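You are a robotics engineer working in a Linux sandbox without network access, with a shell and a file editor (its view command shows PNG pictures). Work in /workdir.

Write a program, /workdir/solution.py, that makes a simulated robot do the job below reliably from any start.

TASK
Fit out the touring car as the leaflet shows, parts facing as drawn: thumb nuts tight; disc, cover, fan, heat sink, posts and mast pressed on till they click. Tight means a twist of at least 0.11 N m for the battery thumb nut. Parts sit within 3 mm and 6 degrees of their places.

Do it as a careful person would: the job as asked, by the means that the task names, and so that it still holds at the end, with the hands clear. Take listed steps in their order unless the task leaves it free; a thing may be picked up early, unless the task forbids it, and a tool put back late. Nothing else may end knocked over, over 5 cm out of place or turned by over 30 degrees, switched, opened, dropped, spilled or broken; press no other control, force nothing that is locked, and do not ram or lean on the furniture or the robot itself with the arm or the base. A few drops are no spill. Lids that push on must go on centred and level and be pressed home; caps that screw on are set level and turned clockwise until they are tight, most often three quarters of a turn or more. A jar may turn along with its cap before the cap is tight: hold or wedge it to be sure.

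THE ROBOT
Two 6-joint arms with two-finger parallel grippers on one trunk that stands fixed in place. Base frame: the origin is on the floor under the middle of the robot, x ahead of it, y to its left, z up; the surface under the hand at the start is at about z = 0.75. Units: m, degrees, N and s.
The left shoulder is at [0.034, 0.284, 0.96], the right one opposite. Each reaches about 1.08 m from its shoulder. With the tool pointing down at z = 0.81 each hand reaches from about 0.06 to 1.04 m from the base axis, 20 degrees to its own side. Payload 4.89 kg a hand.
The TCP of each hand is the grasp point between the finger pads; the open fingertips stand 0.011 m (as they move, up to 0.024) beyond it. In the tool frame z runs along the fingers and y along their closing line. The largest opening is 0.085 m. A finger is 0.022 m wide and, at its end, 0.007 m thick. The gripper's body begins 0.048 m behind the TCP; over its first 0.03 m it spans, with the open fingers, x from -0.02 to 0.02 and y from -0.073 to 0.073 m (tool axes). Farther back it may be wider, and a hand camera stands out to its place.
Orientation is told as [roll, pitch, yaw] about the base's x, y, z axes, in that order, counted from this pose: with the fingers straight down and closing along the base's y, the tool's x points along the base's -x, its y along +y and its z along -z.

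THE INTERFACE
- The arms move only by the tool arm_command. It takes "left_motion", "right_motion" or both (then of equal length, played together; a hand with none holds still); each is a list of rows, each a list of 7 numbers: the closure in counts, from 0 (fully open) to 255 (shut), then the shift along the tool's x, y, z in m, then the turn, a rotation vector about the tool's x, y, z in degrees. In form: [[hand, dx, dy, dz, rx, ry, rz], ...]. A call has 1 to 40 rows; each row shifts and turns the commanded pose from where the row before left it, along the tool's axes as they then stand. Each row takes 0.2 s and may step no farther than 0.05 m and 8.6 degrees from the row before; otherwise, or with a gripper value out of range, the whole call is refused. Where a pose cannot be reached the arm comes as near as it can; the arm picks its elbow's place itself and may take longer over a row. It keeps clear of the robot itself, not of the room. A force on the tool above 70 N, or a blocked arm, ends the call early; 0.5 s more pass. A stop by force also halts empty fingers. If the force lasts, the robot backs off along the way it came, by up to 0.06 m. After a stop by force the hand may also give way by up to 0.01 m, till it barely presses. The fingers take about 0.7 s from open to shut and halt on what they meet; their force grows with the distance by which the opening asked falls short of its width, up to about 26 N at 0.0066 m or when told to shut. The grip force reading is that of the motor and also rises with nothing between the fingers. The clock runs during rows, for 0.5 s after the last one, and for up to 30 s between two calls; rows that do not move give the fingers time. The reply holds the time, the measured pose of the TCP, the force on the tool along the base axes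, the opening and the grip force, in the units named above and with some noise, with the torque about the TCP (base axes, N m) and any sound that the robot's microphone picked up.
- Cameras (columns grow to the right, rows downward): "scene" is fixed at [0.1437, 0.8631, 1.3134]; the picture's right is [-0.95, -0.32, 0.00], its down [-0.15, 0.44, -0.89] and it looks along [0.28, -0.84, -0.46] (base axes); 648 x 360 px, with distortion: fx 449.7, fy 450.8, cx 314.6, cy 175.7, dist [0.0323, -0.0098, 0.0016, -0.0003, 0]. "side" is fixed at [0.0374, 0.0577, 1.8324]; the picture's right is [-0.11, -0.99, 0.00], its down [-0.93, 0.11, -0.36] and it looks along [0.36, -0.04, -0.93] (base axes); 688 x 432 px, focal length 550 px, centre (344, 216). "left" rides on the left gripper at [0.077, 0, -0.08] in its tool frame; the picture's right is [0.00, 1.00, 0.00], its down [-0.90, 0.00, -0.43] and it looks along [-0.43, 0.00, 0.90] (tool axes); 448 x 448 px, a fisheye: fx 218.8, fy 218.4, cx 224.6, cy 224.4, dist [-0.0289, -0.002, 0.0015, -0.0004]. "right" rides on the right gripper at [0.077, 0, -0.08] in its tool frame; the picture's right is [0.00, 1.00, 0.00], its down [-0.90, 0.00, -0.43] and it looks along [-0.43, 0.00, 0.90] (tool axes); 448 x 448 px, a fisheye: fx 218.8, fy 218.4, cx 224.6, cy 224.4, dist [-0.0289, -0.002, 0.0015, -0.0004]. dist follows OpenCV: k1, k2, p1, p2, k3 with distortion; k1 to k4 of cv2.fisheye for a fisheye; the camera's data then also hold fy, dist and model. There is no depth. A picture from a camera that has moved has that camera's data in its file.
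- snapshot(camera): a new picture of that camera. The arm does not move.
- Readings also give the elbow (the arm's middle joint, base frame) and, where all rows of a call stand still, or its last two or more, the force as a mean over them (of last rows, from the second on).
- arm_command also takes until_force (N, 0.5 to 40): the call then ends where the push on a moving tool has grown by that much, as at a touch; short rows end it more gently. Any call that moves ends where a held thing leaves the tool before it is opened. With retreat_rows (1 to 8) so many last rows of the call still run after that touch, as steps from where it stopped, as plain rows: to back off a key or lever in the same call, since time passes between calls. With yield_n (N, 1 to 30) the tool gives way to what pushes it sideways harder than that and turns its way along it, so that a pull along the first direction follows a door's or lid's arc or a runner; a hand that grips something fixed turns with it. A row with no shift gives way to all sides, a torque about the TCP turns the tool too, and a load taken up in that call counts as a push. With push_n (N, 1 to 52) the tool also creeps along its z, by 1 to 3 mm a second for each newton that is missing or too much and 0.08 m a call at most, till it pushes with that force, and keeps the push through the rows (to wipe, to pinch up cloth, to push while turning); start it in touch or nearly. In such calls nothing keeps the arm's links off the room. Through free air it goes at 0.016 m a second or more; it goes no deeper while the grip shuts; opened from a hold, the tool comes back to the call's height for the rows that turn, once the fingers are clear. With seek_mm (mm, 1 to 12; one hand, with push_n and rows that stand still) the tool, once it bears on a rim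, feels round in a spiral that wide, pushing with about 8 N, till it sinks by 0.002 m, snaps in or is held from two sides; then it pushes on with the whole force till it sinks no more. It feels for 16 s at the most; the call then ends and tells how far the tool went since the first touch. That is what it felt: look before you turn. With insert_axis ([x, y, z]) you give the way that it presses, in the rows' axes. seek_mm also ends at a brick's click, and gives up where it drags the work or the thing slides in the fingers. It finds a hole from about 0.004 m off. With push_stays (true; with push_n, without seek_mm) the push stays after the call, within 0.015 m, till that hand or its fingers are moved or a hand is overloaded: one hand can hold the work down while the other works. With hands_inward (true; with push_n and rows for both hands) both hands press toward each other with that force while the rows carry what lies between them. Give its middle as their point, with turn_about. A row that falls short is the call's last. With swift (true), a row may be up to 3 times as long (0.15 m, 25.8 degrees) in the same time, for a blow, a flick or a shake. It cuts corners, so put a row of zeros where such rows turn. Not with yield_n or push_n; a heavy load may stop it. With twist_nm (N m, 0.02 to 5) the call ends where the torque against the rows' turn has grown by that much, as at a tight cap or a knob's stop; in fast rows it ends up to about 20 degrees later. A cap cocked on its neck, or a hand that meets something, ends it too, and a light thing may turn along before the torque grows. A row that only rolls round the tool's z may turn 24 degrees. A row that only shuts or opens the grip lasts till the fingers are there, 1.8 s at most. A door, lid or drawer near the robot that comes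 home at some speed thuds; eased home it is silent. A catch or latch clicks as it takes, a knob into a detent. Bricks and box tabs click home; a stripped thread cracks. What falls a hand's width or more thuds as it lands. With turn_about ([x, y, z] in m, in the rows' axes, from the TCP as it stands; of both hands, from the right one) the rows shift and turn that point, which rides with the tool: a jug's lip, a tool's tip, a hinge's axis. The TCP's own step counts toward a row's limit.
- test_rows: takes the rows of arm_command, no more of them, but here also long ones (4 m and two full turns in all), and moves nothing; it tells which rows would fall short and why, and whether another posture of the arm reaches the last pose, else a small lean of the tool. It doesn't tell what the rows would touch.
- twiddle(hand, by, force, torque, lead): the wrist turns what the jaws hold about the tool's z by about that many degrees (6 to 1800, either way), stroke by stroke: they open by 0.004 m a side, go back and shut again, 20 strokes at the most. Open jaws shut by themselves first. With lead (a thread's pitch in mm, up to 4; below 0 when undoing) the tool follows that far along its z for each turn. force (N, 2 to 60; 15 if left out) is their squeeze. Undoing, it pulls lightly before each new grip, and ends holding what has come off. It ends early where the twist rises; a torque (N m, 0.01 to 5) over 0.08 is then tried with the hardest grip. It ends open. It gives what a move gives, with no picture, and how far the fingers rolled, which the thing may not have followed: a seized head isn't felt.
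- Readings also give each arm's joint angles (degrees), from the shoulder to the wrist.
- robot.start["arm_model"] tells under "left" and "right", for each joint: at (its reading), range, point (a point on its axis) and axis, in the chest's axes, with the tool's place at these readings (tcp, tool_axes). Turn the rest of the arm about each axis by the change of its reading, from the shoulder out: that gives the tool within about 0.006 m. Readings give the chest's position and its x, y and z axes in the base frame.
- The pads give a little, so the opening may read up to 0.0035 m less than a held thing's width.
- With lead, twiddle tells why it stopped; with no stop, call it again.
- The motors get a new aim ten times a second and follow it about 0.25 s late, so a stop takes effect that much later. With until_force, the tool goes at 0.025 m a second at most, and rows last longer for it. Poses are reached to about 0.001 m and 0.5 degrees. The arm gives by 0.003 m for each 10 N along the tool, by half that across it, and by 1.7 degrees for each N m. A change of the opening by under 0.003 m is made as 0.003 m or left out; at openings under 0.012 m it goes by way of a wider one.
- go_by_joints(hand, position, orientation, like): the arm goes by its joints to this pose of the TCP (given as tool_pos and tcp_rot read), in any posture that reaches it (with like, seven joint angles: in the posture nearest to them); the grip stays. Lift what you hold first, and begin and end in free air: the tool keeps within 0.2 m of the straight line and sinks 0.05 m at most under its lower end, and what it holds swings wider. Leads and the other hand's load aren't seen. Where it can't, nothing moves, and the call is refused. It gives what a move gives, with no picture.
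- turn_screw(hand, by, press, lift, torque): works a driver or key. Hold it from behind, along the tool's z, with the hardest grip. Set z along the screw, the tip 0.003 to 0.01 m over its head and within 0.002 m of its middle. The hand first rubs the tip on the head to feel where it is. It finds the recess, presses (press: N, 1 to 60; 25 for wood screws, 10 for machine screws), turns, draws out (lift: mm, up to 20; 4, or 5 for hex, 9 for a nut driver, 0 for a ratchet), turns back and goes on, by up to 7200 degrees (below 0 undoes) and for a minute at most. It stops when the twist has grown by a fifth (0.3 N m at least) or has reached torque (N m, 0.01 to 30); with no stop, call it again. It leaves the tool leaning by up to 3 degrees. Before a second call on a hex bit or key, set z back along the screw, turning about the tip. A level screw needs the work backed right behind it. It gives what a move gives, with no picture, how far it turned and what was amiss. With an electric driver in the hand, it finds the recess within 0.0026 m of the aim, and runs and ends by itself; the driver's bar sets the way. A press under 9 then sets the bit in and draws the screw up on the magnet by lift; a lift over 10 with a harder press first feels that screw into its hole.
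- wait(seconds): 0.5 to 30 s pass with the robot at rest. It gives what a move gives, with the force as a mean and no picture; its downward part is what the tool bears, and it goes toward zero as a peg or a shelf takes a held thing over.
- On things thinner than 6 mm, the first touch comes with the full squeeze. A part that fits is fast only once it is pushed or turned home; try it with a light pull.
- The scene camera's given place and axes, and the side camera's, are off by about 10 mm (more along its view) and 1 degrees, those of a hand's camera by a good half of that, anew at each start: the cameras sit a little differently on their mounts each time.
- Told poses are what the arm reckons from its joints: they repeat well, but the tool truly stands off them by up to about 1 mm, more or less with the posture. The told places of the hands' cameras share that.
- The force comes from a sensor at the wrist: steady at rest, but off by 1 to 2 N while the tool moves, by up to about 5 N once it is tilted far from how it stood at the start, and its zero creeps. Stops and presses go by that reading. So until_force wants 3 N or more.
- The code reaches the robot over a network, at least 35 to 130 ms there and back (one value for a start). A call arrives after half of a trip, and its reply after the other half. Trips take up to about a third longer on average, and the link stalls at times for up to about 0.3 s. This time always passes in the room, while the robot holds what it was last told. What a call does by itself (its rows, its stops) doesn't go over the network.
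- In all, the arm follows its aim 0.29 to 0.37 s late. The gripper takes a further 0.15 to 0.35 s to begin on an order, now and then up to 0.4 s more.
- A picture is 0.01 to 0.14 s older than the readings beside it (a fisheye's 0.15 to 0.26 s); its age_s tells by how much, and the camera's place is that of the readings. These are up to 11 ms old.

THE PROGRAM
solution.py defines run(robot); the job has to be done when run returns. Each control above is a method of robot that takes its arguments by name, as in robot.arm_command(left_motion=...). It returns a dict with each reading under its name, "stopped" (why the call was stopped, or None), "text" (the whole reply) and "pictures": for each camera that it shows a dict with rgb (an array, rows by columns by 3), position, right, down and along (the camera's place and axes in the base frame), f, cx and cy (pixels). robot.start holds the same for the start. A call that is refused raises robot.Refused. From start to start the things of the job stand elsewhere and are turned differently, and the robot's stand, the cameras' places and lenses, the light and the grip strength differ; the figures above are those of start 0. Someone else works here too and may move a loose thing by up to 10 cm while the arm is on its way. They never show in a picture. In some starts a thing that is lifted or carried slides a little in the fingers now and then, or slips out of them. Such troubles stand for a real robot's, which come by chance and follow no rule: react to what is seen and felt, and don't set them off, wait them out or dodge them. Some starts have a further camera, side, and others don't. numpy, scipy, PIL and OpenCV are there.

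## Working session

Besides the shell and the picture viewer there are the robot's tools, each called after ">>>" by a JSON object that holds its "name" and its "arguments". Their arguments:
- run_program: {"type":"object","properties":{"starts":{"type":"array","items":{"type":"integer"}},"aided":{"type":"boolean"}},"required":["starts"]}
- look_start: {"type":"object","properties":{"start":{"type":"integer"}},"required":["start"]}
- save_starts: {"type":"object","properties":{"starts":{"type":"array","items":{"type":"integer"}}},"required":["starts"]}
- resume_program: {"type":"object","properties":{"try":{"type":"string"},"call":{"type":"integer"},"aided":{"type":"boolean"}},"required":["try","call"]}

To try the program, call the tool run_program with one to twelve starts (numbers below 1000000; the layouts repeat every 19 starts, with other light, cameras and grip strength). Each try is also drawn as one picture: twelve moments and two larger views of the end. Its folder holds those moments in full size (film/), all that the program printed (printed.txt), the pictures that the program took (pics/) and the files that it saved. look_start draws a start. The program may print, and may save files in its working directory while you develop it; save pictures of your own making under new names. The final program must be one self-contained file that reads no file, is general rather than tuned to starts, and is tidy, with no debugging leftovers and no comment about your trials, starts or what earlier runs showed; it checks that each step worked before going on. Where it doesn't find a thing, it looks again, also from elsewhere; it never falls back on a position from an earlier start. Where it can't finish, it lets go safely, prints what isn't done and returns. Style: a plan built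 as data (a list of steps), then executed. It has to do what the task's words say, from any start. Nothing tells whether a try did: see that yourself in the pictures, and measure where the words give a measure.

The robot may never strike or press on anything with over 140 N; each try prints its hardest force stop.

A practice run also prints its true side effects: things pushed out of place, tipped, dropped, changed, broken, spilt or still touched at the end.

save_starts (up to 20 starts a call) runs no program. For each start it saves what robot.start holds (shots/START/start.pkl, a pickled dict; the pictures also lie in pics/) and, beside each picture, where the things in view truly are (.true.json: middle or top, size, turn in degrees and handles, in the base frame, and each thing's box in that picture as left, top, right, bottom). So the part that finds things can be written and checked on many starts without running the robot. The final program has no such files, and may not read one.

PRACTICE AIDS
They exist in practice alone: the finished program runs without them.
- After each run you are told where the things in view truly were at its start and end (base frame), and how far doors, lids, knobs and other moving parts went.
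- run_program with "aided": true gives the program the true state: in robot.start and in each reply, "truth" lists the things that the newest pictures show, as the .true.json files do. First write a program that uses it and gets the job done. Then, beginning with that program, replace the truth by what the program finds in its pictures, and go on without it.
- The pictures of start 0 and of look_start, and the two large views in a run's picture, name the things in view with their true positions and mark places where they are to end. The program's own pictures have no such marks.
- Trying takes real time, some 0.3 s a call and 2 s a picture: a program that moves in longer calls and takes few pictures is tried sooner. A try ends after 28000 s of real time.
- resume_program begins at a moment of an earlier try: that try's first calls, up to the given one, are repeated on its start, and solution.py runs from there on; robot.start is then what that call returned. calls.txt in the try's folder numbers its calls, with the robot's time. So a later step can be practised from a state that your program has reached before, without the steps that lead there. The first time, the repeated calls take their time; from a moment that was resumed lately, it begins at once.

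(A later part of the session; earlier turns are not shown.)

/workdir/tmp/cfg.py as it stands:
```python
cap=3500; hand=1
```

```bash
cd /workdir; cat src/45_search.py src/60_cell.py
```

```text
# ---------------------------------------------------------------------------------------------
# Finding parts
# ---------------------------------------------------------------------------------------------

SIGHT_LINES = Rotation.random(150, random_state=0).apply(Z)
FACES_UP = [SAME, turn(X, 180), turn(X, 90), turn(X, -90), turn(Y, 90), turn(Y, -90)]
# The share of its edges that a find needs, a view's say against a mark, and the seeds for each part.
SEARCH_ROUNDS = (0.57, 2, 1), (0.55, 2, 2), (0.5, 1, 2), (0.44, 0.4, 3), (0.42, 0.2, 4), (0.36, 1, 4)


class Skin:
    """Points on a kind's faces and edges, and the directions from which each is in sight."""

    def __init__(self, kind, count):
        solid = kind.solid
        self.step = step = round(np.sqrt(solid.skin(solid.step)[0][:, 6].sum() / count), 1)
        rows, paints = solid.skin(step)
        self.points, self.normals, self.areas = np.float32(rows[:, :3]), np.float32(rows[:, 3:6]), rows[:, 6]
        self.paints = np.array([list(PAINTS).index(paint) for paint in paints])
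        self.open = self.in_sight(solid, self.points) | (SIGHT_LINES @ self.normals.T < 0.05)

        rows = np.float32([[*(a + share * (b - a)), *((b - a) / len(shares)), *first, *second]
                           for prism in solid.prisms for a, b, first, second in prism.edges() if length(b - a) > 0.6
                           for shares in [spread(length(b - a) / (1.3 * step))] for share in shares])
        rows = rows[solid.outermost(rows[:, :3], -0.3)]
        self.rims, self.runs, self.faces = rows[:, :3], rows[:, 3:6], (rows[:, 6:9], rows[:, 9:])
        self.sharp = (self.faces[0] * self.faces[1]).sum(1) < 0.8
        self.rims_open = self.in_sight(solid, self.rims + 0.7 * unit(sum(self.faces)))

    @staticmethod
    def in_sight(solid, points):
        return np.array([~hidden(500 * line, points, [(solid, SAME)]) for line in SIGHT_LINES])

    def likeness(self, poses, evidence):
        """For each pose, the summed log odds of the pixels that the part would cover, and their number."""
        rotations, places = np.float32(poses[:, :3, :3]), np.float32(poses[:, None, :3, 3])
        points = self.points @ rotations.transpose(0, 2, 1) + places
        total = count = 0
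        for witness in evidence:
            odds, seen, distances = witness.weigh(points, self.paints)
            eyes = ((np.float32(witness.view.eye) - places) @ rotations)[:, 0]
            facing = np.maximum(eyes @ self.normals.T - (self.points * self.normals).sum(1), 0)
            pixels = facing * (seen & self.open[(eyes @ SIGHT_LINES.T).argmax(1)]) / distances ** 3
            weights = self.areas * witness.view.focal.prod()
            total, count = total + (pixels * odds) @ weights, count + pixels @ weights
        return total, count

    def score(self, poses, evidence, doubt):
        """How well each pose agrees with the colours and edges in the views; doubt is what an edge costs."""
        rotations, places = np.float32(poses[:, :3, :3]), np.float32(poses[:, None, :3, 3])
        points, runs = (rows @ rotations.transpose(0, 2, 1) for rows in (self.rims, self.runs))
        points += places
        total = self.likeness(poses, evidence)[0] / 25
        for witness in evidence:
            eyes = ((np.float32(witness.view.eye) - places) @ rotations)[:, 0]
            first, second = (eyes @ normals.T > (self.rims * normals).sum(1) for normals in self.faces)
            drawn = ((first != second) | (self.sharp & first)) & self.rims_open[(eyes @ SIGHT_LINES.T).argmax(1)]
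            shown, lengths = witness.trace(points[drawn], runs[drawn])
            total += np.bincount(np.nonzero(drawn)[0], (shown - doubt) * lengths, len(poses))
        return total


skin_of = lru_cache(maxsize=None)(Skin)


def nearest_like(kind, pose, other):
    """The pose of a part that looks the same as this one and is turned the least from another."""
    return min((pose @ like for like in kind.turns), key=lambda turned: angle_between(turned, other))


def alike(kind, a, b):
    """The angle between two poses of a part, leaving out the turns that keep its shape."""
    return angle_between(nearest_like(kind, a, b), b)


def distinct(kind, poses):
    kept = []
    for pose in poses:
        if all(alike(kind, pose, other) > 12 or length((pose - other)[:3, 3]) > 3 for other in kept):
            kept.append(pose)
    return kept


@lru_cache(maxsize=None)
def resting_turns(kind):
    """The distinct ways in which a part can lie with one of its axes upright."""
    turns = [turn(Z, heading) @ face_up for heading, face_up in product(range(0, 360, 20), FACES_UP)]
    return np.array(distinct(kind, [pose for pose in turns
                                    if kind is MAST or np.ptp(moved(pose, kind.solid.corners)[:, 2]) < 62]))


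def squared(kind, pose):
    """The like pose of a round part in which its x axis is level."""
    if kind.axis is None:
        return pose
    level = np.cross(pose[:3, :3] @ kind.axis, Z)
    return pose @ turn(kind.axis, signed_angle(X, level @ pose[:3, :3], kind.axis)) if length(level) > 0.2 else pose


def lettered(kind, pose, views):
    """The like pose of a round part in which its lettering lies where the views show it."""
    angles = np.arange(-180, 180)
    normals = np.c_[np.sin(np.radians(angles)), 0 * angles, np.cos(np.radians(angles))]
    letters = np.any([(angles >= start) & (angles <= end) for start, end in kind.lettering], 0)
    rows = np.array([-11, -10, -6.5, -5.5, -4.5, -3.5, 1, 2])
    points, votes = moved(pose, 18 * normals[:, None] + rows[:, None] * Y), np.zeros(len(angles))
    for view in views:
        red, green, _ = np.moveaxis(view.sample(view.project(points)), -1, 0)
        plain = [0, 1, -2, -1]
        contrast = (red[:, 2:-2].mean(1) - red[:, plain].mean(1)) / ((green - red)[:, plain].mean(1) + 20)
        facing = (unit(view.eye - points[:, 4]) * (normals @ pose[:3, :3].T)).sum(1)
        clear = (facing > 0.3) & ((green - red)[:, plain].mean(1) > 15) & ~hidden(view.eye, points[:, 4], [view.hand])
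        votes += clear * facing * (np.clip(contrast / 0.3, 0, 1) - 0.4)
    scores = np.array([votes @ np.roll(letters, angle) for angle in angles])
    best = angles[scores > scores.max() - 0.8]
    return pose @ turn(Y, np.degrees(np.angle(np.exp(1j * np.radians(best)).sum())))


@dataclass
class Fit:
    """A pose with what speaks for it: the log odds of its pixels and the edges found, and their counts."""
    pose: np.ndarray
    odds: float
    pixels: float
    found: float
    edges: float

    @property
    def score(self):
        return self.odds / 25 + 2.5 * self.found - 1.15 * self.edges

    @property
    def support(self):
        return self.found / (self.edges + 10) * (self.odds > 0)


@dataclass
class Finder:
    """Fits a kind of part to some views, among known things and on a floor of known heights."""
    kind: Kind
    evidence: list
    things: list
    floor: object = ground

    def gaps_below(self, poses):
        points = np.vstack([skin_of(self.kind, 250).points, self.kind.solid.corners])
        points = points @ poses[:, :3, :3].transpose(0, 2, 1) + poses[:, None, :3, 3]
        return (points[..., 2] - self.floor(points)).min(1)

    def climb(self, poses, steps, doubt, tries=10):
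        """Improve each pose by random steps that shrink; tell the poses, the best first."""
        skin, count = skin_of(self.kind, 250), len(poses)
        levers = np.array([length(np.cross(skin.points, axis)).max() for axis in (X, Y, Z)])
        for step in steps:
            trials = np.repeat(poses, tries, 0)
            twists = RANDOM.normal(0, step, (len(trials), 6)) * (RANDOM.random((len(trials), 6)) < 0.5)
            twists[::tries] = 0
            trials[:, :3, 3] += (trials[:, :3, :3] @ twists[:, :3, None])[..., 0]
            trials[:, :3, :3] = trials[:, :3, :3] @ Rotation.from_rotvec(twists[:, 3:] / levers).as_matrix()
            gaps = self.gaps_below(trials)
            trials[:, 2, 3] -= np.where(np.arange(len(trials)) % tries > tries / 3, gaps, np.minimum(gaps, 0))
            scores = skin.score(trials, self.evidence, doubt).reshape(count, tries)
            poses = trials[np.arange(count) * tries + scores.argmax(1)]
        return poses[np.argsort(-scores.max(1))]

    def likely_poses(self, place, count):
        """Some poses near a place that fit the views, the best first."""
        turns, radius = resting_turns(self.kind), self.kind.solid.radius
        poses, step = np.repeat(turns, 700 // len(turns), 0), 2.5 + 0.1 * radius
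        poses[:, :3, 3] = place + RANDOM.normal(0, 2 + 0.2 * radius, (len(poses), 3))
        poses[:, 2, 3] -= self.gaps_below(poses)
        scores = skin_of(self.kind, 250).score(poses, self.evidence, 0.1).reshape(len(turns), -1)
        poses = poses.reshape(len(turns), -1, 4, 4)[np.arange(len(turns)), scores.argmax(1)]
        poses = self.climb(poses[np.argsort(-scores.max(1))[:4 * count]], np.geomspace(step, step / 2, 6), 0.1)
        return self.climb(poses[:count], np.geomspace(step * 0.7, 0.4, 22), 0.25)

    def polish(self, pose, spreads=(2.0, 1.2, 0.8), **bounds):
        """Lay a pose on the edges in the views, and judge it."""
        def screens(view):
            return self.things + [view.hand, (BOARD_TOP, SAME)]

        solid, views = self.kind.solid, [witness.view for witness in self.evidence]
        pose = refine(solid, pose, views, screens, spreads, **bounds)
        (odds,), (pixels,) = skin_of(self.kind, 1200).likeness(pose[None], self.evidence)
        found, edges = np.sum([Contour(view, solid, pose, screens(view), 2).support() for view in views], 0)
        return Fit(pose, odds, pixels, found, edges)

    def locate(self, expected):
        """The best fit near an expected pose, after comparing it with the same shape turned over and about."""
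        kind = self.kind
        poses = distinct(kind, self.likely_poses(expected[:3, 3], 8))[:3]
        turned = distinct(kind, [poses[0] @ spin @ face_up for face_up in FACES_UP for spin in FOUR_WAYS])[1:]
        poses += list(self.climb(np.array(turned), np.geomspace(2, 0.4, 8), 0.3)[:3])
        return max(map(self.polish, distinct(kind, poses) + [expected]), key=lambda fit: fit.score)


def witnesses(evidence, place, count):
    """The views that show a place best."""
    def merit(witness):
        *_, seen, distances = witness.lookup(place + 12 * np.array([0 * X, X, -X, Y, -Y]))
        return seen.mean() / distances[0] ** 2

    return [witness for witness in sorted(evidence, key=merit, reverse=True)[:count] if merit(witness) > 0]


def overlaps(kind, pose, things):
    """Whether a part in this pose would stand partly inside something else."""
    points = moved(pose, skin_of(kind, 250).points)
    return any((solid.clearance(moved(inverse(other), points)) < -2).mean() > 0.06 for solid, other in things)


def plan_grid(xs, ys, z):
    return np.stack(np.meshgrid(xs, ys, [z], indexing="ij"), -1)[:, :, 0]


def mark_maps(evidence, paints, dissent, floor, step=3.0):
    """A plan of the table and how strongly the views show each paint there; dissent caps one view's say against."""
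    plan = plan_grid(np.arange(*TABLE[0], step), np.arange(-380, TABLE[1][1] + 20, step), 0)
    indices, heights, maps = np.array([list(PAINTS).index(paint) for paint in paints]), floor(plan + 200 * Z), []
    for height in (6, 18, 45):
        plan[..., 2] = heights + height
        votes, counts = np.zeros((len(paints), *plan.shape[:2]), np.float32), np.ones(plan.shape[:2], np.float32)
        for witness in evidence:
            near = length(plan - witness.view.eye) < 400
            odds, seen, _ = witness.weigh(np.float32(plan[near]), indices[:, None])
            votes[:, near] += seen * np.maximum(odds, -dissent)
            counts[near] += seen
        maps.append(np.maximum(votes / counts, 0))
    plan[..., 2] = heights + 10
    return plan, dict(zip(paints, np.max(maps, 0)))


def peaks(votes, size):
    """The cells of the strongest patches of about a size (in cells) on a map."""
    smooth = cv2.GaussianBlur(votes, (0, 0), size / 4)
    cells = np.argwhere((smooth == cv2.dilate(smooth, np.ones((2 * int(size / 2) + 1,) * 2))) & (smooth > 0.02))
    return sorted(map(tuple, cells), key=lambda cell: -smooth[cell])[:20]


def find_parts(scene, views, floor=ground, rounds=SEARCH_ROUNDS):
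    """Give the missing parts the poses that explain the most of the views, the plainest finds first."""
    evidence, queue, tried = [Evidence(view, scene.things()) for view in views], [], []

    def consider(kind, place):
        tried.append((kind, place))
        finder = Finder(kind, witnesses(evidence, place, 5), scene.things(), floor)
        if finder.evidence:
            queue.append((finder.polish(finder.likely_poses(place, 5)[0], (1.5, 0.8)), kind, finder.evidence))

    for least, dissent, seeds in rounds:
        missing = [part for part in scene.parts if part.pose is None]
        kinds = [part.kind for part in missing]
        if not kinds:
            break
        plan, maps = mark_maps(evidence, sorted({paint for kind in kinds for paint in kind.marks}), dissent, floor)
        for kind in dict.fromkeys(kinds):
            for paint in kind.marks[:seeds]:
                places = [plan[cell] for cell in peaks(maps[paint], kind.solid.radius / 3)]
                places = [place for place in places if all(k is not kind or length(place - p) > 9 for k, p in tried)]
                for place in places[:kinds.count(kind) * seeds]:
                    consider(kind, place)
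        doubtful = []
        while queue:
            entry = fit, kind, near = queue.pop(int(np.argmax([entry[0].score for entry in queue])))
            part = next((part for part in missing if part.kind is kind and part.pose is None), None)
            left = skin_of(kind, 1200).likeness(fit.pose[None], near)[1][0] / (fit.pixels + 1)
            if part is None or left < 0.5 or overlaps(kind, fit.pose, scene.things()):
                continue
            if any(length(fit.pose[:3, 3] - place) < 8 for place in part.mirages):
                continue
            if fit.support < least:
                doubtful.append(entry)
                continue
            part.pose = nearest_like(kind, fit.pose, SAME)
            for witness in evidence:
                witness.set_aside(kind.solid, fit.pose)
        queue += doubtful
# ---------------------------------------------------------------------------------------------
# The work cell: getting about and looking
# ---------------------------------------------------------------------------------------------

PARKS = {"left": hand_pose((380, 500, 1150), 0), "right": hand_pose((330, -350, 1170), 0)}
SURVEY_COLUMNS = {"left": (0, 140, 270, 380), "right": (-140, -280, -420)}
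SURVEY_ROWS = (200, 40, -150)
SEEN = 0.34


class Cell:
    """Both arms and what they know of the bench. One arm works while the other is parked."""

    def __init__(self, robot, scene):
        self.robot, self.scene = robot, scene
        self.arms = [Arm(robot, side) for side in ("left", "right")]
        self.planners = {arm: Planner(scene, arm, other) for arm, other in (self.arms, self.arms[::-1])}
        self.parked, self.sighted = set(), list(self.arms)

    @property
    def snaps(self):
        return sum(arm.snaps for arm in self.arms)

    def park(self, arm):
        if arm not in self.parked:
            arm.follow(self.planners[arm].route(arm.base @ PARKS[arm.side]))
            self.parked.add(arm)

    def call_up(self, arm):
        """Give an arm the bench to itself."""
        self.park(self.planners[arm].other)
        self.parked.discard(arm)
        return self.planners[arm]

    def nearest_arm(self, place):
        return self.sighted[-1 if place[0] < -100 else 0]

    def set_opening(self, arm, opening):
        """Open or shut the empty hand, higher up if there is no room for that where it is."""
        if abs(arm.opening - opening) > 1:
            tool, blocks = arm.tool, hand_blocks(*sorted((max(arm.opening, 0), opening)))
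            cloud = self.scene.cloud(tool[:3, 3])
            rise = next((rise for rise in range(0, 120, 15) if headroom(raised(tool, rise), cloud, blocks, 4) > 0), 0)
            if rise:
                arm.follow([raised(tool, rise)], 15)
            arm.set_opening(opening)

    def look(self, arm, target, size, nearest, count, slants, part=None):
        """Pictures of a place from directions that differ, are open and are easy to get to."""
        planner, views = self.call_up(arm), []
        self.set_opening(arm, WIDE_OPEN)
        choices = planner.viewpoints(np.asarray(target, float), size, nearest, slants, part)

        def merit(choice):
            sight = unit(choice.eye - target)
            apart = min([length(sight - unit(view.eye - target)) for view in views], default=0)
            return (4 * choice.in_sight + 3 * min(apart, 0.9) - length(choice.eye - target) / 60
                    - 0.25 * planner.effort(choice.tool, choice.angles))

        while choices and len(views) < count:
            choice = max(choices, key=merit)
            choices.remove(choice)
            try:
                way = planner.route(choice.tool)
            except Trouble:
                continue
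            arm.follow(way)
            views.append(arm.picture())
        return views

    def overlook(self, arm, offset=0):
        """Pictures of an arm's share of the table."""
        columns = SURVEY_COLUMNS[arm.side]
        if len(self.sighted) == 1:
            columns = sorted(sum(SURVEY_COLUMNS.values(), ()))
        return [view for index, x in enumerate(columns) for y in SURVEY_ROWS[::(-1) ** index]
                for view in self.look(arm, (x + offset, y - offset / 2, 0), 30, 215, 1, (18,))]

    def get_bearings(self):
        """Find the bench and the leaflet, calibrate the cameras and look for all the parts."""
        first = [View(self.robot.start["pictures"][arm.side], arm) for arm in self.arms]
        glares = [(view.rgb.min(2) > 250).mean() for view in first]
        first = [view for view, glare in zip(first, glares) if glare < 0.15 or glare == min(glares)]
        self.sighted, base = [view.arm for view in first], inverse(rough_bench(first))
        for arm in self.arms:
            arm.base = base
        self.scene.leaflet, survey = find_leaflet(first), []
        for arm in self.sighted:
            views = self.look(arm, (0, 20, 42), 60, 200, 6, (8, 30))
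            calibrate(arm, views, [BOARD_TOP], (9, 6, 3))
            calibrate(arm, views, [BOARD_TOP, BAY_TOPS], (1.5, 1.0))
            self.scene.leaflet = find_leaflet(first + views)
            views += self.overlook(arm)
            agreement = calibrate_finely(arm, views)
            note(f"{arm.side} agreement {agreement:.2f} glare {glares}")
            if agreement > 0.45:
                arm.palette = Palette(views, self.scene.things())
                survey += views
        self.sighted = [arm for arm in self.sighted if arm.palette]
        if not self.sighted:
            raise Trouble("the cameras do not show the car")
        for arm in self.arms:
            if arm not in self.sighted:
                arm.base = self.sighted[0].base
        find_parts(self.scene, survey)

    def close_up(self, arm, part):
        """A finder with pictures of the place where a part is thought to be."""
        radius, things = part.kind.solid.radius, self.scene.things(part)
        views = self.look(arm, part.place, radius, 95 + 0.6 * radius, 3, (15, 45), part)
        KEEP("close", part, views)
        if len(views) < 2:
            raise Trouble(f"the {arm.side} camera cannot get a view of it")
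        floor = ground if part.place[2] < DECK_TOP else self.scene.tops(part)
        return Finder(part.kind, [Evidence(view, things) for view in views], things, floor)

    def inspect(self, arm, part, trusted):
        """Measure a part's pose from close by, and tell whether it is there. A trusted pose is favoured."""
        finder = self.close_up(arm, part)
        fit = finder.locate(part.pose)
        if trusted:
            near = finder.polish(part.pose, (1.2, 0.8, 0.8), doubt=(1, 1, 1, 2, 2, 2))
            note(f"  near {near.support:.2f} {near.score:.0f} free {fit.support:.2f} {fit.score:.0f}")
            if near.support > SEEN and (near.score > fit.score - 30 or overlaps(part.kind, fit.pose, finder.things)):
                fit = near
        note(f"  seen {fit.support:.2f} odds {fit.odds / (fit.pixels + 1):.1f} {show_pose(fit.pose)}")
        if fit.support < SEEN:
            return False
        part.pose = squared(part.kind, nearest_like(part.kind, fit.pose, part.pose))
        if part.kind.lettering:
            part.pose = lettered(part.kind, part.pose, [witness.view for witness in finder.evidence])
        return True

    def search(self, part):
        """Look for a part round the place where it was, keeping clear of that, and then all over the table."""
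        last, tops = part.pose, self.scene.tops(part)

        def sweeps():
            if last is not None:
                arm, middle = self.nearest_arm(last[:3, 3]), last[:3, 3] * (1, 1, 0)
                yield [view for side in (X + Y, Y - X, -X - Y, X - Y)
                       for view in self.look(arm, middle + 45 * side, 30, 200, 1, (18,))], SEARCH_ROUNDS[:4]
            offset = RANDOM.uniform(-50, 50)
            yield [view for arm in self.sighted for view in self.overlook(arm, offset)], SEARCH_ROUNDS

        for views, rounds in sweeps():
            KEEP("search", part, views)
            part.pose = None
            for floor in (tops, ground):
                find_parts(self.scene, views, floor, rounds)
                if part.pose is not None:
                    return
            part.pose = last
        part.mirages.clear()
        raise Trouble("it is nowhere to be seen")
```

```bash
cd /workdir; cat src/20_models.py src/40_arm.py
```

```text
# ---------------------------------------------------------------------------------------------
# The parts, each in a frame that is level and faces forward when the part is seated
# ---------------------------------------------------------------------------------------------

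ALONG_X, ALONG_Y = turn(Y, 90), turn(X, -90)
TWO_WAYS = [SAME, turn(Z, 180)]
FOUR_WAYS = [turn(Z, angle) for angle in range(0, 360, 90)]
ANY_WAY = [turn(Z, angle) for angle in range(0, 360, 15)]
EITHER_FACE = [SAME, turn(X, 180)]


@dataclass
class Handle:
    """Two opposite patches for the pads, a width apart along the y axis of a frame."""
    frame: np.ndarray
    width: float
    size: tuple
    round: bool = False

    @cached_property
    def points(self):
        wide, high = self.size
        x, z = np.meshgrid((spread(min(wide / 2, 16)) - 0.5) * wide, (spread(min(high / 1.5, 16)) - 0.5) * high)
        return moved(self.frame, np.c_[x.ravel(), 0 * x.ravel(), z.ravel()])


def flats(x, y, z, axes="xyz"):
    """The handles of a box, closed on along the named axes."""
    bounds = np.array([extent(x), extent(y), extent(z)], float)
    sizes, centre = np.ptp(bounds, axis=1), shift(*bounds.mean(1))
    frames = {"x": (turn(Z, 90), [1, 0, 2]), "y": (SAME, [0, 1, 2]), "z": (turn(X, 90), [0, 2, 1])}
    return [Handle(centre @ frame, sizes[b], (sizes[a], sizes[c])) for frame, (a, b, c) in map(frames.get, axes)]


def rounds(diameter, z, frame=SAME):
    """The handles of a cylinder, closed on across its axis."""
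    low, high = extent(z)
    return [Handle(frame @ shift(z=(low + high) / 2) @ spin, diameter, (0, high - low), True)
            for spin in ANY_WAY[:12]]


def face(z):
    """The thin span of something printed on a face at this height."""
    return z, z + np.sign(z) * 0.05


def stadium(paint, width, span, z, frame=SAME):
    centre = (span - width) / 2
    return slab(paint, arc(0, centre, width / 2, 0, 180, 8) + arc(0, -centre, width / 2, 180, 360, 8), z, frame)


def rim(paint, x, y, wall, z, frame=SAME):
    """Four walls round an opening of x by y."""
    return ([box(paint, (side * x / 2, side * (x / 2 + wall)), y + 2 * wall, z, frame) for side in (1, -1)]
            + [box(paint, x, (side * y / 2, side * (y / 2 + wall)), z, frame) for side in (1, -1)])


@dataclass(eq=False)
class Kind:
    """A kind of part: its shape, the paints that give it away, the turns that keep its shape, and its handles.

    Where it may not be fitted in all of these turns, fits lists those in which it may. Its weight is in newtons.
    """
    name: str
    prisms: list
    marks: tuple
    turns: list
    handles: list
    fits: list = None
    lettering: tuple = ()
    weight: float = 0.5

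    def __post_init__(self):
        self.fits = self.fits or self.turns

    @cached_property
    def solid(self):
        return Solid(self.prisms)

    @cached_property
    def axis(self):
        """The axis of a round part."""
        return unit(rotation_vector(self.turns[2])) if len(self.turns) >= len(ANY_WAY) else None


MOTOR = Kind(
    "motor",
    [rod("ivory", 34.5, (17.5, 25), ALONG_Y), rod("steel", 36, (8.5, 17.5), ALONG_Y),
     rod("teal", 36, (-17.3, 8.5), ALONG_Y), rod("steel", 36, (-25, -17.3), ALONG_Y),
     rod("steel", 3, (-29.5, -25), ALONG_Y), rod("brass", 10.5, (-35, -29.5), ALONG_Y)],
    ("teal",), [turn(Y, angle) for angle in range(0, 360, 15)],
    rounds(36, (-25, 17), ALONG_Y) + flats(12, (-35, 25), 12, "y"),
    fits=[SAME], lettering=((-68, -60), (-51, -33), (-23, 71)), weight=2)
CONTROLLER = Kind(
    "speed controller",
    [box("yellow", 34, 32, (-10.5, 4.3)), box("black", 32, 30.5, (4.3, 7.5))]
    + rim("black", 26.4, 26.4, 2.4, (7.5, 10.5)),
    ("yellow",), TWO_WAYS, flats(34, 32, (-10.5, 4.3), "xy") + flats(32, 30, 21, "z"))
RECEIVER = Kind(
    "receiver",
    [box("cream", 30, 22, 16), box("green", 25, 17.5, face(8))],
    ("green", "cream"), TWO_WAYS, flats(30, 22, 16))
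SERVO = Kind(
    "servo",
    [box("black", 40, 20, (-20.5, -12.5)), box("ruby", 40, 20, (-12.5, 4.3)), box("black", 40, 20, (4.3, 12.3)),
     rod("black", 15.5, (12.3, 15.3), shift(9.8)), rod("brass", 5, (15.3, 20.5), shift(9.8))],
    ("ruby",), [SAME], flats(40, 20, (-20.5, 12.3), "xy"))
HEAT_SINK = Kind(
    "heat sink",
    [box("purple", 6.2, 26, (18.4, 20.8), shift(z=-17) @ turn(Y, angle)) for angle in (-51, -34, -17, 0, 17, 34, 51)]
    + [box("purple", 1.4, 26, (np.sqrt(20 ** 2 - x ** 2) - 17, 8), shift(x)) for x in range(-14, 15, 4)]
    + [box("purple", (side * 16.2, side * 18.5), 26, (-7.8, 8)) for side in (1, -1)],
    ("purple",), TWO_WAYS, flats(37, 26, 16, "x") + flats(37, 26, (-2, 8), "y"))
FAN = Kind(
    "fan",
    [box("black", 25, 25, 11), rod("amber", 22, face(5.5)), rod("black", 9.6, face(5.55))],
    ("amber", "black"), FOUR_WAYS, flats(25, 25, 11))
COVER = Kind(
    "cover",
    [box("blue", 37, 29, (4, 6.5))] + rim("blue", 31.4, 23.4, 2.8, (-6.5, 4)),
    ("blue",), TWO_WAYS, flats(37, 29, 13))
DISC = Kind(
    "disc",
    [rod("white", 20, 9), rod("shade", 6, face(-4.5))],
    ("white",), ANY_WAY, rounds(20, 9) + flats(15, 15, 9, "z"))
FOAM = Kind(
    "foam bumper",
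    [slab("foam", [(18, -25), (18, 25)] + arc(-5.6, 53.3, 12.6, 25, 180, 5) + arc(-5.6, -53.3, 12.6, 180, 335, 5),
          18)]
    + [rod("shade", 7, face(z), shift(-7.6, y)) for y in (30, -30) for z in (9, -9)],
    ("foam",), EITHER_FACE, flats(36, 50, 18, "xz"))
TRANSPONDER = Kind(
    "transponder",
    [box("coral", 17, 24, 12), box("white", 14, 14, face(6))],
    ("coral",), TWO_WAYS, flats(17, 24, 12))
BATTERY = Kind(
    "battery",
    [box("black", 96, 47, 25), box("teal", 80, 38, face(12.5)), box("white", (3.8, 37.3), 31, face(12.55))],
    ("teal",), [SAME], flats(96, 47, 25, "yz"), weight=2.5)
PLATE = Kind(
    "bumper plate",
    [stadium("orange", 18, 78, (-6, -3.2)), box("orange", 6.6, 27, (-3.2, 6))]
    + [rod("shade", 7.3, (-6.05, -3.15), shift(0, y)) for y in (30, -30)],
    ("orange",), TWO_WAYS,
    flats(6.6, 27, (-3.2, 6), "xy") + flats(18, 60, (-6, -3.2), "x")
    + flats(18, (15, 39), (-6, -3.2), "z") + flats(18, (-39, -15), (-6, -3.2), "z"))
STRAP = Kind(
    "strap",
    [stadium("red", 18, 138, (-6, -3.2), turn(Z, 90)), box("red", 55.5, 7, (-3.2, 6))]
    + [rod("shade", 5.5, (-6.05, -3.15), shift(x)) for x in (60, -60)],
    ("red",), TWO_WAYS,
    flats(55.5, 7, (-3.2, 6), "yx") + flats(120, 18, (-6, -3.2), "y")
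    + flats((29, 55), 18, (-6, -3.2), "z") + flats((-55, -29), 18, (-6, -3.2), "z"))
MAST = Kind(
    "mast",
    [rod("black", 11.5, (-42.5, -27)), rod("green", 3, (-27, 35.5)), rod("black", 4.6, (35.5, 42.5))],
    ("green",), ANY_WAY, rounds(11.5, (-42.5, -27)) + rounds(3.4, (-27, -12)))
NUT = Kind(
    "thumb nut",
    [rod("brass", 16, 11), rod("shade", 5, 11.1)],
    ("brass",), [spin @ flip for spin in ANY_WAY for flip in EITHER_FACE], rounds(16, 11) + flats(12, 12, 11, "z"),
    fits=ANY_WAY)
POST = Kind(
    "post",
    [rod("white", 13, (-23, -8)), rod("white", 7, (-8, 23)), rod("white", 14, (10.3, 12.4)),
     rod("shade", 7.5, face(-23))],
    ("white",), ANY_WAY, rounds(13, (-23, -8)) + rounds(7, (12.4, 23)) + flats(8, 8, 46, "z"))


# ---------------------------------------------------------------------------------------------
# The car and its bench, in the car's frame: x forward, y left, z up from the board it stands on
# ---------------------------------------------------------------------------------------------

TABLE_TOP, DECK_TOP, WALL_X = -16.0, 29.0, -660.0
BOARD = (-399, 399), (-106, 202)
MAT = (-115, 335), (-276, 223)
TABLE = (-660, 660), (-600, 263)
BAYS = [(85, -36, 17, 24, 33), (0, -33, 96, 47, 36), (72, 36, 40, 20, 41), (21, 36, 30, 22, 36),
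        (-25, 36, 34, 32, 35), (-73, 32, 36, 50, 40)]
BAY_PLAY, BAY_WALL = 1.4, 3.0


def mirrored(half):
    """A whole outline from its left half."""
    return half + [(x, -y) for x, y in half[::-1]]


def car_prisms():
    prisms = [box("stand", 174, 126, (0, DECK_TOP)), box("stand", (-156, 190), 30, (0, 26)),
              box("stand", (170, 190), 66, (0, 26)),
              box("dark", 200, 116, (26, DECK_TOP)), box("dark", (-156, 170), 46, (26, DECK_TOP)),
              slab("dark", mirrored([(196, 42), (192, 51), (182, 52), (167, 38)]), (26, DECK_TOP)),
              box("dark", (-158, -139), 72, (72, 75.5)),
              rod("blue", 5, 220, shift(0, 3, 34.3) @ ALONG_X), rod("steel", 4.5, (DECK_TOP, 38.8), shift(-87, -49))]
    for x, y, long, wide, top in BAYS:
        prisms += rim("steel", long + BAY_PLAY, wide + BAY_PLAY, BAY_WALL, (DECK_TOP, top), shift(x, y))
    for side in (1, -1):
        prisms += [rod("steel", 6.4, (DECK_TOP, 60), shift(184, side * 30)),
                   rod("steel", 6.4, (75.5, 85.2), shift(-150, side * 28)),
                   rod("blue", 8.5, (DECK_TOP, 54), shift(side * 60, -33)),
                   rod("steel", 4.5, (54, 68), shift(side * 60, -33)),
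                   box("dark", (side * 110, side * 145), 36, (DECK_TOP, 64)),
                   box("dark", (side * 134, side * 139), 76, (64, 89.3)),
                   slab("dark", mirrored([(147, 20), (135, 69), (108, 69)]), (26, 38), turn(Z, 90 - 90 * side)),
                   box("dark", (side * 120, side * 138), 138, (38, 67))]
        for end in (1, -1):
            prisms += [box("stand", (end * 99, end * 106), (side * 26, side * 44), (0, DECK_TOP)),
                       rod("dark", 63, (side * 69, side * 93), shift(end * 128, 0, 50.3) @ ALONG_Y),
                       rod("dark", 15, 54, shift(end * 124, side * 42, 62) @ turn((side * 20, -end * 14, 0)))]
    return prisms


CAR = Solid(car_prisms(), step=2)
FIXTURES = Solid(rim("cream", 37.4, 51.4, BAY_WALL, (0, 6), shift(-254, -51))
                 + [rod("cream", 6, (0, 5), shift(x, y)) for x in (265, 345) for y in (123, 173)])
BIN = Solid([box("white", (420, 690), (-355, 11), (TABLE_TOP, 80)), box("teal", (445, 670), (-335, -10), (80, 110))],
            step=6)
LEAFLET = Solid([box("white", 420, (0, 297), (-3, 0), shift(z=1) @ turn(Z, 180) @ turn(X, 61)),
                 box("white", 420, (-194, -4), (-3, 0))], step=6)
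WALL = Solid([box("white", (WALL_X - 1, WALL_X), (-600, 400), (TABLE_TOP, 400))], step=10)
BOARD_TOP = Solid([box("board", *BOARD, (-0.1, 0))], step=6)
BAY_TOPS = Solid(
    [box(paint, long + BAY_PLAY + grow, wide + BAY_PLAY + grow, (top - 0.1, top + lift), shift(x, y))
     for x, y, long, wide, top in BAYS for paint, grow, lift in (("steel", 2 * BAY_WALL, 0), ("dark", 0, 0.02))],
    step=3)
WHEELS = Solid([prism for prism in CAR.prisms if prism.corners[..., 2].max() > 62])


def within(points, bounds, margin=0.0):
    (x0, x1), (y0, y1) = bounds
    x, y = points[..., 0], points[..., 1]
    return (x > x0 + margin) & (x < x1 - margin) & (y > y0 + margin) & (y < y1 - margin)


def ground(points):
    """The height of the board or the table under these points."""
    return np.where(within(points, BOARD), 0.0, TABLE_TOP)


# ---------------------------------------------------------------------------------------------
# The hand, in its tool frame
# ---------------------------------------------------------------------------------------------

WIDE_OPEN, PAD_WIDTH, PAD_LENGTH = 85.0, 22.0, 37.5


def counts_for(opening):
    return float(np.interp(opening, [0, 13.2, 28.2, 52.3, 85.1], [255, 215, 170, 100, 0]))


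def fingertip(opening):
    """How far the fingertips stand beyond the grasp point at this opening."""
    return np.sqrt(57.5 ** 2 - (opening / 2 - 5.7) ** 2) - 33.2


def hand_blocks(narrow, wide):
    """The hand between two openings as blocks that run back from a front.

    Each row holds the bounds in x, the bounds in the distance from the middle along y, the front
    along z, and the room that the block needs beyond the usual margin.
    """
    inner, outer, tip = narrow / 2, wide / 2, fingertip(narrow)
    return np.array([(-11, 11, inner, outer + 7, tip, 0),
                     (-7.5, 7.5, inner, outer + 13.6, tip - 4, 0),
                     (-18, 18, inner + 1, outer + 24, tip - 37, 0),
                     (-15, 15, inner + 1, outer + 34, tip - 44, 0),
                     (-15, 15, inner + 1, min(outer + 39, 74), tip - 55, 0.5),
                     (-20, 20, 0, max(outer + 33, 64), -48, 1.5),
                     (-40, 40, 0, 45, -78, 4),
                     (-52, 52, 0, 52, -135, 6),
                     (0, 100, 0, 22, -62, 5)])


@lru_cache(maxsize=None)
def finger_pads(opening):
    tip = fingertip(opening)
    outline = arc(6.2, tip - 4.5, 4.5, 0, 90, 4) + arc(-6.8, tip - 4.5, 4.5, 90, 180, 4)
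    outline += [(-11.3, tip - PAD_LENGTH), (10.7, tip - PAD_LENGTH)]
    return Solid([slab("dark", outline, (side * (opening / 2 + 0.15), side * (opening / 2 + 6.8)), turn(X, 90))
                  for side in (1, -1)])


@lru_cache(maxsize=None)
def hand_solid(opening):
    """What of the hand can stand in its camera's way."""
    return Solid([box("dark", (x0 - 0.5, x1 + 0.5), (side * near, side * (far + 0.5)), (-110, front + 0.5))
                  for x0, x1, near, far, front, _ in hand_blocks(opening, opening)[:7] for side in (1, -1)])


# ---------------------------------------------------------------------------------------------
# The arms
# ---------------------------------------------------------------------------------------------

HAND_DOWN = turn(Y, 180)
TRUNK = Solid([box("dark", (-200, 150), 1100, (0, 960))])
ROW_SHIFT, ROW_TURN, ROW_COUNT = 45.0, 8.2, 40


class Trouble(Exception):
    """Something did not go as planned."""


def signed_angle(a, b, axis):
    return np.degrees(np.arctan2(np.cross(a, b) @ axis, a @ b - (a @ axis) * (b @ axis)))


def wrapped(angle, middle=0.0):
    return (angle - middle + 180) % 360 - 180 + middle


class Linkage:
    """The six joints of an arm in the base frame, kept in the posture that they start in."""

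    def __init__(self, model, chest):
        self.used = used = [i for i, (low, high) in enumerate(model["range"]) if high > low]
        self.angles, self.ranges = np.array(model["at"])[used], np.array(model["range"])[used]
        self.axes = unit(np.array(model["axis"])[used] @ chest[:3, :3].T)
        self.points = moved(chest, 1000 * np.array(model["point"])[used])
        self.tool = chest @ pose_of(np.transpose(model["tool_axes"]), 1000 * np.array(model["tcp"]))
        self.wrist = self.points[4] + self.axes[4] * ((self.points[5] - self.points[4]) @ self.axes[4])

    def joint(self, index, change):
        return shift(*self.points[index]) @ turn(self.axes[index], change) @ shift(*-self.points[index])

    def solve(self, tool, slack):
        """The joint angles for a tool pose and the places of elbow and wrist, or None."""
        axes, points, motion = self.axes, self.points, tool @ inverse(self.tool)
        up, across, wrist = axes[0], axes[1], moved(motion, self.wrist)
        reach = (wrist - points[0]) * (1, 1, 0)
        aside = (self.wrist - points[0]) @ across / length(reach)
        if abs(aside) > 0.8:
            return None
        ahead = np.cross(across, Z)
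        first = signed_angle(ahead, reach, up) - up[2] * np.degrees(np.arcsin(aside))
        swung = inverse(self.joint(0, first)) @ motion
        last_axis = swung[:3, :3] @ axes[5]
        fifth_axis = unit(np.cross(across, last_axis)) * np.sign(np.cross(across, axes[5]) @ axes[4])
        pitch = signed_angle(axes[4], fifth_axis, across)
        fourth_point = moved(swung, self.wrist) + turn(across, pitch)[:3, :3] @ (points[3] - self.wrist)
        upper, lower, span = (v - (v @ across) * across for v in
                              (points[2] - points[1], points[3] - points[2], fourth_point - points[1]))
        cosine = (span @ span - upper @ upper - lower @ lower) / (2 * length(upper) * length(lower))
        if abs(cosine) > 0.99 - slack / 500:
            return None
        third = np.degrees(np.arccos(cosine)) - signed_angle(upper, lower, across)
        second = signed_angle(upper + turn(across, third)[:3, :3] @ lower, span, across)
        levelled = inverse(turn(across, pitch)) @ swung
        fifth = signed_angle(axes[5], levelled[:3, :3] @ axes[5], axes[4])
        sixth = signed_angle(axes[4], (inverse(turn(axes[4], fifth)) @ levelled)[:3, :3] @ axes[4], axes[5])
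        changes = np.array([first, second, third, second + third - pitch, fifth, sixth])
        angles = wrapped(self.angles + changes, self.ranges.mean(1))
        if (angles < self.ranges[:, 0] + slack).any() or (angles > self.ranges[:, 1] - slack).any():
            return None
        elbow = moved(self.joint(1, second), points[2])
        return angles, np.vstack([moved(self.joint(0, first), np.array([elbow, fourth_point])), wrist])


class Arm:
    """One arm with its hand and camera. Its poses are in the bench's frame, as it sees that."""

    def __init__(self, robot, side):
        self.robot, self.side, self.reading = robot, side, robot.start
        chest = pose_of(np.transpose(robot.start["chest axes"]), 1000 * np.array(robot.start["chest position"]))
        self.linkage = Linkage(robot.start["arm_model"][side], chest)
        self.base, self.mount, self.palette = SAME, CAMERA_MOUNT, None
        self.counts, self.snaps = counts_for(self.opening), 0

    def read(self, name):
        return np.array(self.reading[f"{self.side}_{name}"], float)

    @property
    def tool(self):
        rotation = Rotation.from_euler("xyz", self.read("tcp_rot"), degrees=True).as_matrix()
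        return self.base @ pose_of(rotation, 1000 * self.read("tool_pos")) @ HAND_DOWN

    @property
    def opening(self):
        return 1000 * float(self.read("width"))

    def posture(self, tool, slack):
        """The joint angles for a tool pose and the places of elbow and wrist, or None."""
        solution = self.linkage.solve(inverse(self.base) @ tool, slack)
        return solution and (solution[0], moved(self.base, solution[1]))

    @property
    def shoulder(self):
        return moved(self.base, self.linkage.points[0])

    @property
    def angles(self):
        return self.read("joint angles")[self.linkage.used]

    def rows(self, way, stride=ROW_SHIFT):
        rows, here = [], self.tool
        for there in way:
            twist = twist_between(here, there)
            count = int(np.ceil(max(length(twist[:3]) / stride, length(twist[3:]) / ROW_TURN, 1e-9)))
            for done in np.arange(count) / count:
                step = twist[:3] @ turn(twist[3:], done)[:3, :3] / count / 1000
                rows.append([self.counts, *step.tolist(), *(twist[3:] / count).tolist()])
            here = there
        return rows

    def still(self, count):
        return [[self.counts] + [0.0] * 6] * count

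    def call(self, control, **arguments):
        """Use one of the robot's controls, and tell why it was stopped, if it was."""
        try:
            self.reading = control(**arguments)
        except self.robot.Refused as refusal:
            raise Trouble(f"the robot refused: {refusal}") from refusal
        heard = str(self.reading.get("heard"))
        self.snaps += ("snap" in heard) - ("pop" in heard)
        DEBUG(self, arguments)
        return self.reading["stopped"]

    def send(self, rows, **options):
        for start in range(0, len(rows), ROW_COUNT):
            motion = {f"{self.side}_motion": rows[start:start + ROW_COUNT]}
            if self.call(self.robot.arm_command, **motion, **options):
                break
        return self.reading["stopped"]

    def can_follow(self, way):
        """Whether the robot finds all of a way within this arm's reach."""
        poses = [self.tool] + way[::-int(np.ceil(len(way) / ROW_COUNT))][::-1]
        rows = [[self.counts, *(twist[:3] / 1000).tolist(), *twist[3:].tolist()]
                for twist in map(twist_between, poses, poses[1:])]
        try:
            return "fall short" not in self.robot.test_rows(**{f"{self.side}_motion": rows})["text"]
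        except self.robot.Refused:
            return True

    def follow(self, way, stride=ROW_SHIFT):
        """Go through free air along the poses of a way."""
        stopped = self.send(self.rows(way, stride) + self.still(1))
        if stopped or length((self.tool - way[-1])[:3, 3]) > 6:
            raise Trouble(f"the {self.side} arm did not arrive: {stopped or 'it fell short'}")

    def feel(self, *way, force=4, stride=4):
        """Go along a way, but stop at a touch; tell how far its end is then."""
        self.send(self.rows(way, stride) + self.still(1), until_force=force)
        return length((self.tool - way[-1])[:3, 3])

    def push(self, force, **options):
        """Press straight down, and then ease off."""
        down = (-self.tool[2, :3]).tolist()
        self.send(self.still(6), push_n=force, insert_axis=down, **options)
        if self.read("contact_force")[2] > 5:
            self.send(self.still(4), push_n=2, insert_axis=down)

    def set_opening(self, opening):
        self.counts = counts_for(opening)
        self.send(self.still(3))

    def twiddle(self, degrees, torque, lead):
        """Screw on what is between the fingers, and tell why that ended early, if it did."""
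        stopped = self.call(self.robot.twiddle, hand=self.side, by=degrees, torque=torque, lead=lead)
        self.counts = counts_for(self.opening)
        return stopped

    def picture(self):
        return View(self.robot.snapshot(camera=self.side)["pictures"][self.side], self)
```

```bash
cd /workdir; grep -n "met something" runs/018_start*/log.txt | cut -c1-120 | head -40; cat dev/x_dev.py; cat tmp/t1.py; cat dev/lg.py
```

```text
runs/018_start23/log.txt:94:439 658   TROUBLE the fingers met something on their way to it 
runs/018_start23/log.txt:99:461 689   TROUBLE the fingers met something on their way to it 
runs/018_start23/log.txt:104:485 734   TROUBLE the fingers met something on their way to it 
runs/018_start23/log.txt:109:509 776   TROUBLE the fingers met something on their way to it 
runs/018_start23/log.txt:114:533 821   TROUBLE the fingers met something on their way to it 
runs/018_start23/log.txt:119:557 866   TROUBLE the fingers met something on their way to it 
runs/018_start43/log.txt:217:866 1700   TROUBLE the fingers met something on their way to it 
runs/018_start43/log.txt:222:888 1736   TROUBLE the fingers met something on their way to it 
runs/018_start43/log.txt:227:912 1787   TROUBLE the fingers met something on their way to it 
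runs/018_start43/log.txt:233:939 1839   TROUBLE the fingers met something on their way to it 
runs/018_start43/log.txt:238:963 1890   TROUBLE the fingers met something on their way to it 
runs/018_start43/log.txt:244:990 1929   TROUBLE the fingers met something on their way to it 
runs/018_start43/log.txt:250:1017 1982   TROUBLE the fingers met something on their way to it 
import pickle, time, traceback, os, glob, re, fcntl, builtins
KINDS = (MOTOR, CONTROLLER, RECEIVER, SERVO, HEAT_SINK, FAN, COVER, DISC, FOAM, TRANSPONDER, BATTERY, PLATE, STRAP, MAST, NUT, POST)
np.set_printoptions(suppress=True,linewidth=170,precision=1)
def show_pose(T): return f'{T[:3,3]} {Rotation.from_matrix(T[:3,:3]).as_euler("xyz",degrees=True).round()}'
LOG=open('log.txt','w'); DEV=dict(calls=0,t=0,keep=0,cell=None,skip=0,step=0,cpu=time.process_time(),truth=None)
CFG=dict(cap=3100,hand=1); exec(open('/workdir/tmp/cfg.py').read(),CFG)
os.makedirs('keep',exist_ok=True)
def note(*a): builtins.print(f"{DEV['calls']} {DEV['t']:.0f}",*a,file=LOG,flush=True)
def print(*a):
    if str(a[0]).startswith(('not done','all parts')): note('RESULT',*a)
import ctypes
def trim(): ctypes.CDLL('libc.so.6').malloc_trim(0)
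class Halt(BaseException): pass
def DEBUG(arm,arguments):
    r=arm.reading; DEV['t']=r['t']
    o={k:v for k,v in arguments.items() if 'motion' not in k and k not in('insert_axis','hand')}
    if r['stopped'] or r.get('heard') or 'push_n' in o or o.get('until_force')==1:
        s=str(r['stopped'] or '')
        s=re.sub(r"stopped in row \d+ \(\w+ hand\): ","",s).replace('; the commanded pose is now the measured one','')
        s=re.sub(r"the force on the tool changed by as much as was asked.*","TOUCH",s)
        note(f"      > {' '.join(f'{k}={v}' for k,v in o.items())} z={arm.tool[2,3]:.1f} F={arm.read('contact_force').round()} w={arm.opening:.1f} {s[:140]} {r.get('heard') or ''}")
    if os.path.exists('/workdir/tmp/stop') or r['t']>CFG['cap']: raise Halt()
class Counting:
    def __init__(s,robot): s._r=robot; s.start=robot.start; s.Refused=robot.Refused
    def __getattr__(s,n):
        f=getattr(s._r,n)
        def g(**k):
            DEV['calls']+=1; r=f(**k)
            if n=='snapshot': DEV['truth']=r.get('truth')
            if n=='test_rows' and 'fall short' in r['text']: note('      test:',r['text'][-150:-50])
            return r
        return g
def pack(views): return [{**{k:x for k,x in v.__dict__.items() if k in('told','opening','focal','centre','bend')},'png':cv2.imencode('.png',v.rgb)[1],'side':v.arm.side} for v in views]
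def state(c): return dict(arms={a.side:(a.base,a.mount) for a in c.arms},leaflet=c.scene.leaflet,parts=[(KINDS.index(p.kind),p.pose) for p in c.scene.parts],sighted=[a.side for a in c.sighted],parked=[a.side for a in c.parked],counts={a.side:a.counts for a in c.arms},readings={a.side:{k:v for k,v in a.reading.items() if k.startswith(a.side)} for a in c.arms})
def KEEP(tag,part,views,**more):
    c=DEV['cell']; DEV['keep']+=1
    pickle.dump(dict(state(c),views=pack(views),truth=DEV['truth'],kind=part and KINDS.index(part.kind),pose=part and part.pose,index=c.scene.parts.index(part) if part in c.scene.parts else None,**more),open(f"keep/{DEV['calls']:04d}_{tag}.pkl",'wb'))
def KEEP_HAND(f,grip,tag):
    if CFG['hand']:
        v=f.arm.picture(); KEEP('hand'+tag,Part(f.part.kind,f.arm.tool@inverse(grip.hold)),[v],hold=grip.hold,width=grip.width)
_find_parts=find_parts
def find_parts(scene,views,*a):
    if not a: KEEP('survey',None,views)
    with open('/tmp/find.lock%d'%(os.getpid()%3),'w') as f:
        fcntl.flock(f,fcntl.LOCK_EX); _find_parts(scene,views,*a); trim()
_bearings=Cell.get_bearings
def get_bearings(c):
    DEV['cell']=c; st=c.robot.start
    if st['t']>0:
        for f in sorted(glob.glob('/workdir/runs/*/keep/step*.pkl'),reverse=True):
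            D=pickle.load(open(f,'rb'))
            if abs(D['t']-st['t'])<1.5 and all(np.abs(np.subtract(D['readings'][s][s+'_tool_pos'],st[s+'_tool_pos'])).max()<0.002 for s in('left','right')): break
        else: note('no checkpoint'); raise Halt()
        note('resumed',f); P=pickle.load(open(os.path.dirname(f)+'/pal.pkl','rb'))
        for a in c.arms:
            a.base,a.mount=D['arms'][a.side]; a.counts=D['counts'][a.side]
            if P[a.side]: a.palette=Palette.__new__(Palette); a.palette.__dict__.update(P[a.side])
        c.sighted=[a for a in c.arms if a.side in D['sighted']]; c.parked={a for a in c.arms if a.side in D['parked']}
        c.scene.leaflet=D['leaflet']; DEV['skip']=D['step']; DEV['calls']=D['calls']
        for p,(k,T) in zip(c.scene.parts,D['parts']): p.pose=T
    else:
        try: _bearings(c)
        except Exception: note('EXCEPTION',traceback.format_exc()[-900:]); raise
    pickle.dump({a.side:a.palette and a.palette.__dict__ for a in c.arms},open('keep/pal.pkl','wb'))
Cell.get_bearings=get_bearings
_fit=Fitter.fit
def fit(self):
    i=PLAN.index(self.step)
    if i<DEV['skip']: return True
    if i>CFG.get('last',99): raise Halt()
    pickle.dump(dict(state(self.cell),step=i,t=DEV['t'] or self.cell.robot.start['t'],calls=DEV['calls']),open(f"keep/step{i:02d}.pkl",'wb'))
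    trim(); ok=_fit(self)
    if not ok: note('  GAVE UP')
    return ok
Fitter.fit=fit
_run=run
def run(robot):
    pickle.dump({k:v for k,v in robot.start.items()},open('keep/start.pkl','wb'))
    try: _run(Counting(robot))
    except Halt: note('halted')
    except Exception: note('EXCEPTION',traceback.format_exc()[-1200:])
from fake import *
import lib; lib.note=lambda *a:None
def cell_at(run,call):
    V,S,p,D=kept(run,call); c=Cell(FakeRobot(run),S)
    for a in c.arms: a.base,a.mount=D['arms'][a.side]
    for a in c.arms[::-1]: c.park(a)
    T=logged_pose(run,int(D['file'][-14:-10]))
    if T is not None: p.pose=T
    return c,p
def seat_of(st): return OnSeat(st.kind,st.seat,st.joint.resting+np.linspace(0,st.early,3 if st.early else 1))
if __name__=='__main__':
  for x in sys.argv[1:]:
    run,call=x.split(':'); c,p=cell_at(run,call); st=[s for s in PLAN if s.kind is p.kind][0]; pl=c.planners[c.nearest_arm(p.place)]
    t=time.time(); g=find_grip(pl,p,seat_of(st),0); t1=time.time()
    if g is None: print(x,'NONE'); continue
    o,u=pl.way_out(p,g)
    print(x,p.kind.name,p.place.round(),'seats',g.seats,'c%.1f'%g.cost,g.leads_on,show_pose(g.goal),'out',(o-g.take)[:3,3].round(),(u-o)[2,3],'%.1f %.1f'%(t1-t,time.time()-t1))
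"""lg.py RUN_START [name-or-call [last call]]: compact log"""
import sys,re
L=[l.rstrip() for l in open(f'/workdir/runs/{sys.argv[1].replace("_","_start")}/log.txt')]
a=sys.argv[2:] ; out=[]; on=not a; prev=None
for l in L:
    m=re.match(r'(\d+) (\d+) (.*)',l)
    if not m:
        if on: out.append(l)
        continue
    n,t,s=int(m[1]),m[2],m[3]; head=not s.startswith(' ')
    if a and a[0].isdigit(): on=int(a[0])<=n<=int(a[1])
    elif a and head: on=any(s.startswith(x) for x in a)
    if not on or s==prev: continue
    prev=s
    s=re.sub(r'\s+',' ',s).strip().replace('[ ','[').replace(' ]',']'); s=re.sub(r'\.(?=[ \]])','',s).replace('-0 ','0 ').replace('-0]','0]')
    for x,y in (('it sank and bears again, or is held from two sides','SANK'),('until_force','uf'),('push_n','push'),('seek_mm','seek'),(' usual=True',''),(' usual=False',' OTHER'),(' slid=False',''),('slid=True','SLID'),('across ',''),('along ',''),('turn ',''),('seats=True','SEAT'),('seats=False','SPOT'),('the twist at the wrist rose to the torque asked for','TIGHT'),(' arm did not arrive',''),('odds ','o'),(' TOUCH',''),('took: left','took'),('width ','w')): s=s.replace(x,y)
    s=re.sub(r'> uf=\d+ z=\S+ (F=\[[^\]]*\]) w=\S+',r'T\1',s); s=re.sub(r'(took \S+ \S+) \[.*',r'\1',s)
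    if 'SEAT' in s: s=s[:s.index(' to ')]
    out.append((f'\n#{n} t{t} ' if head else f'\n {n} ' if s.startswith('seen') else '| ')+s)
print(' '.join(out))
```

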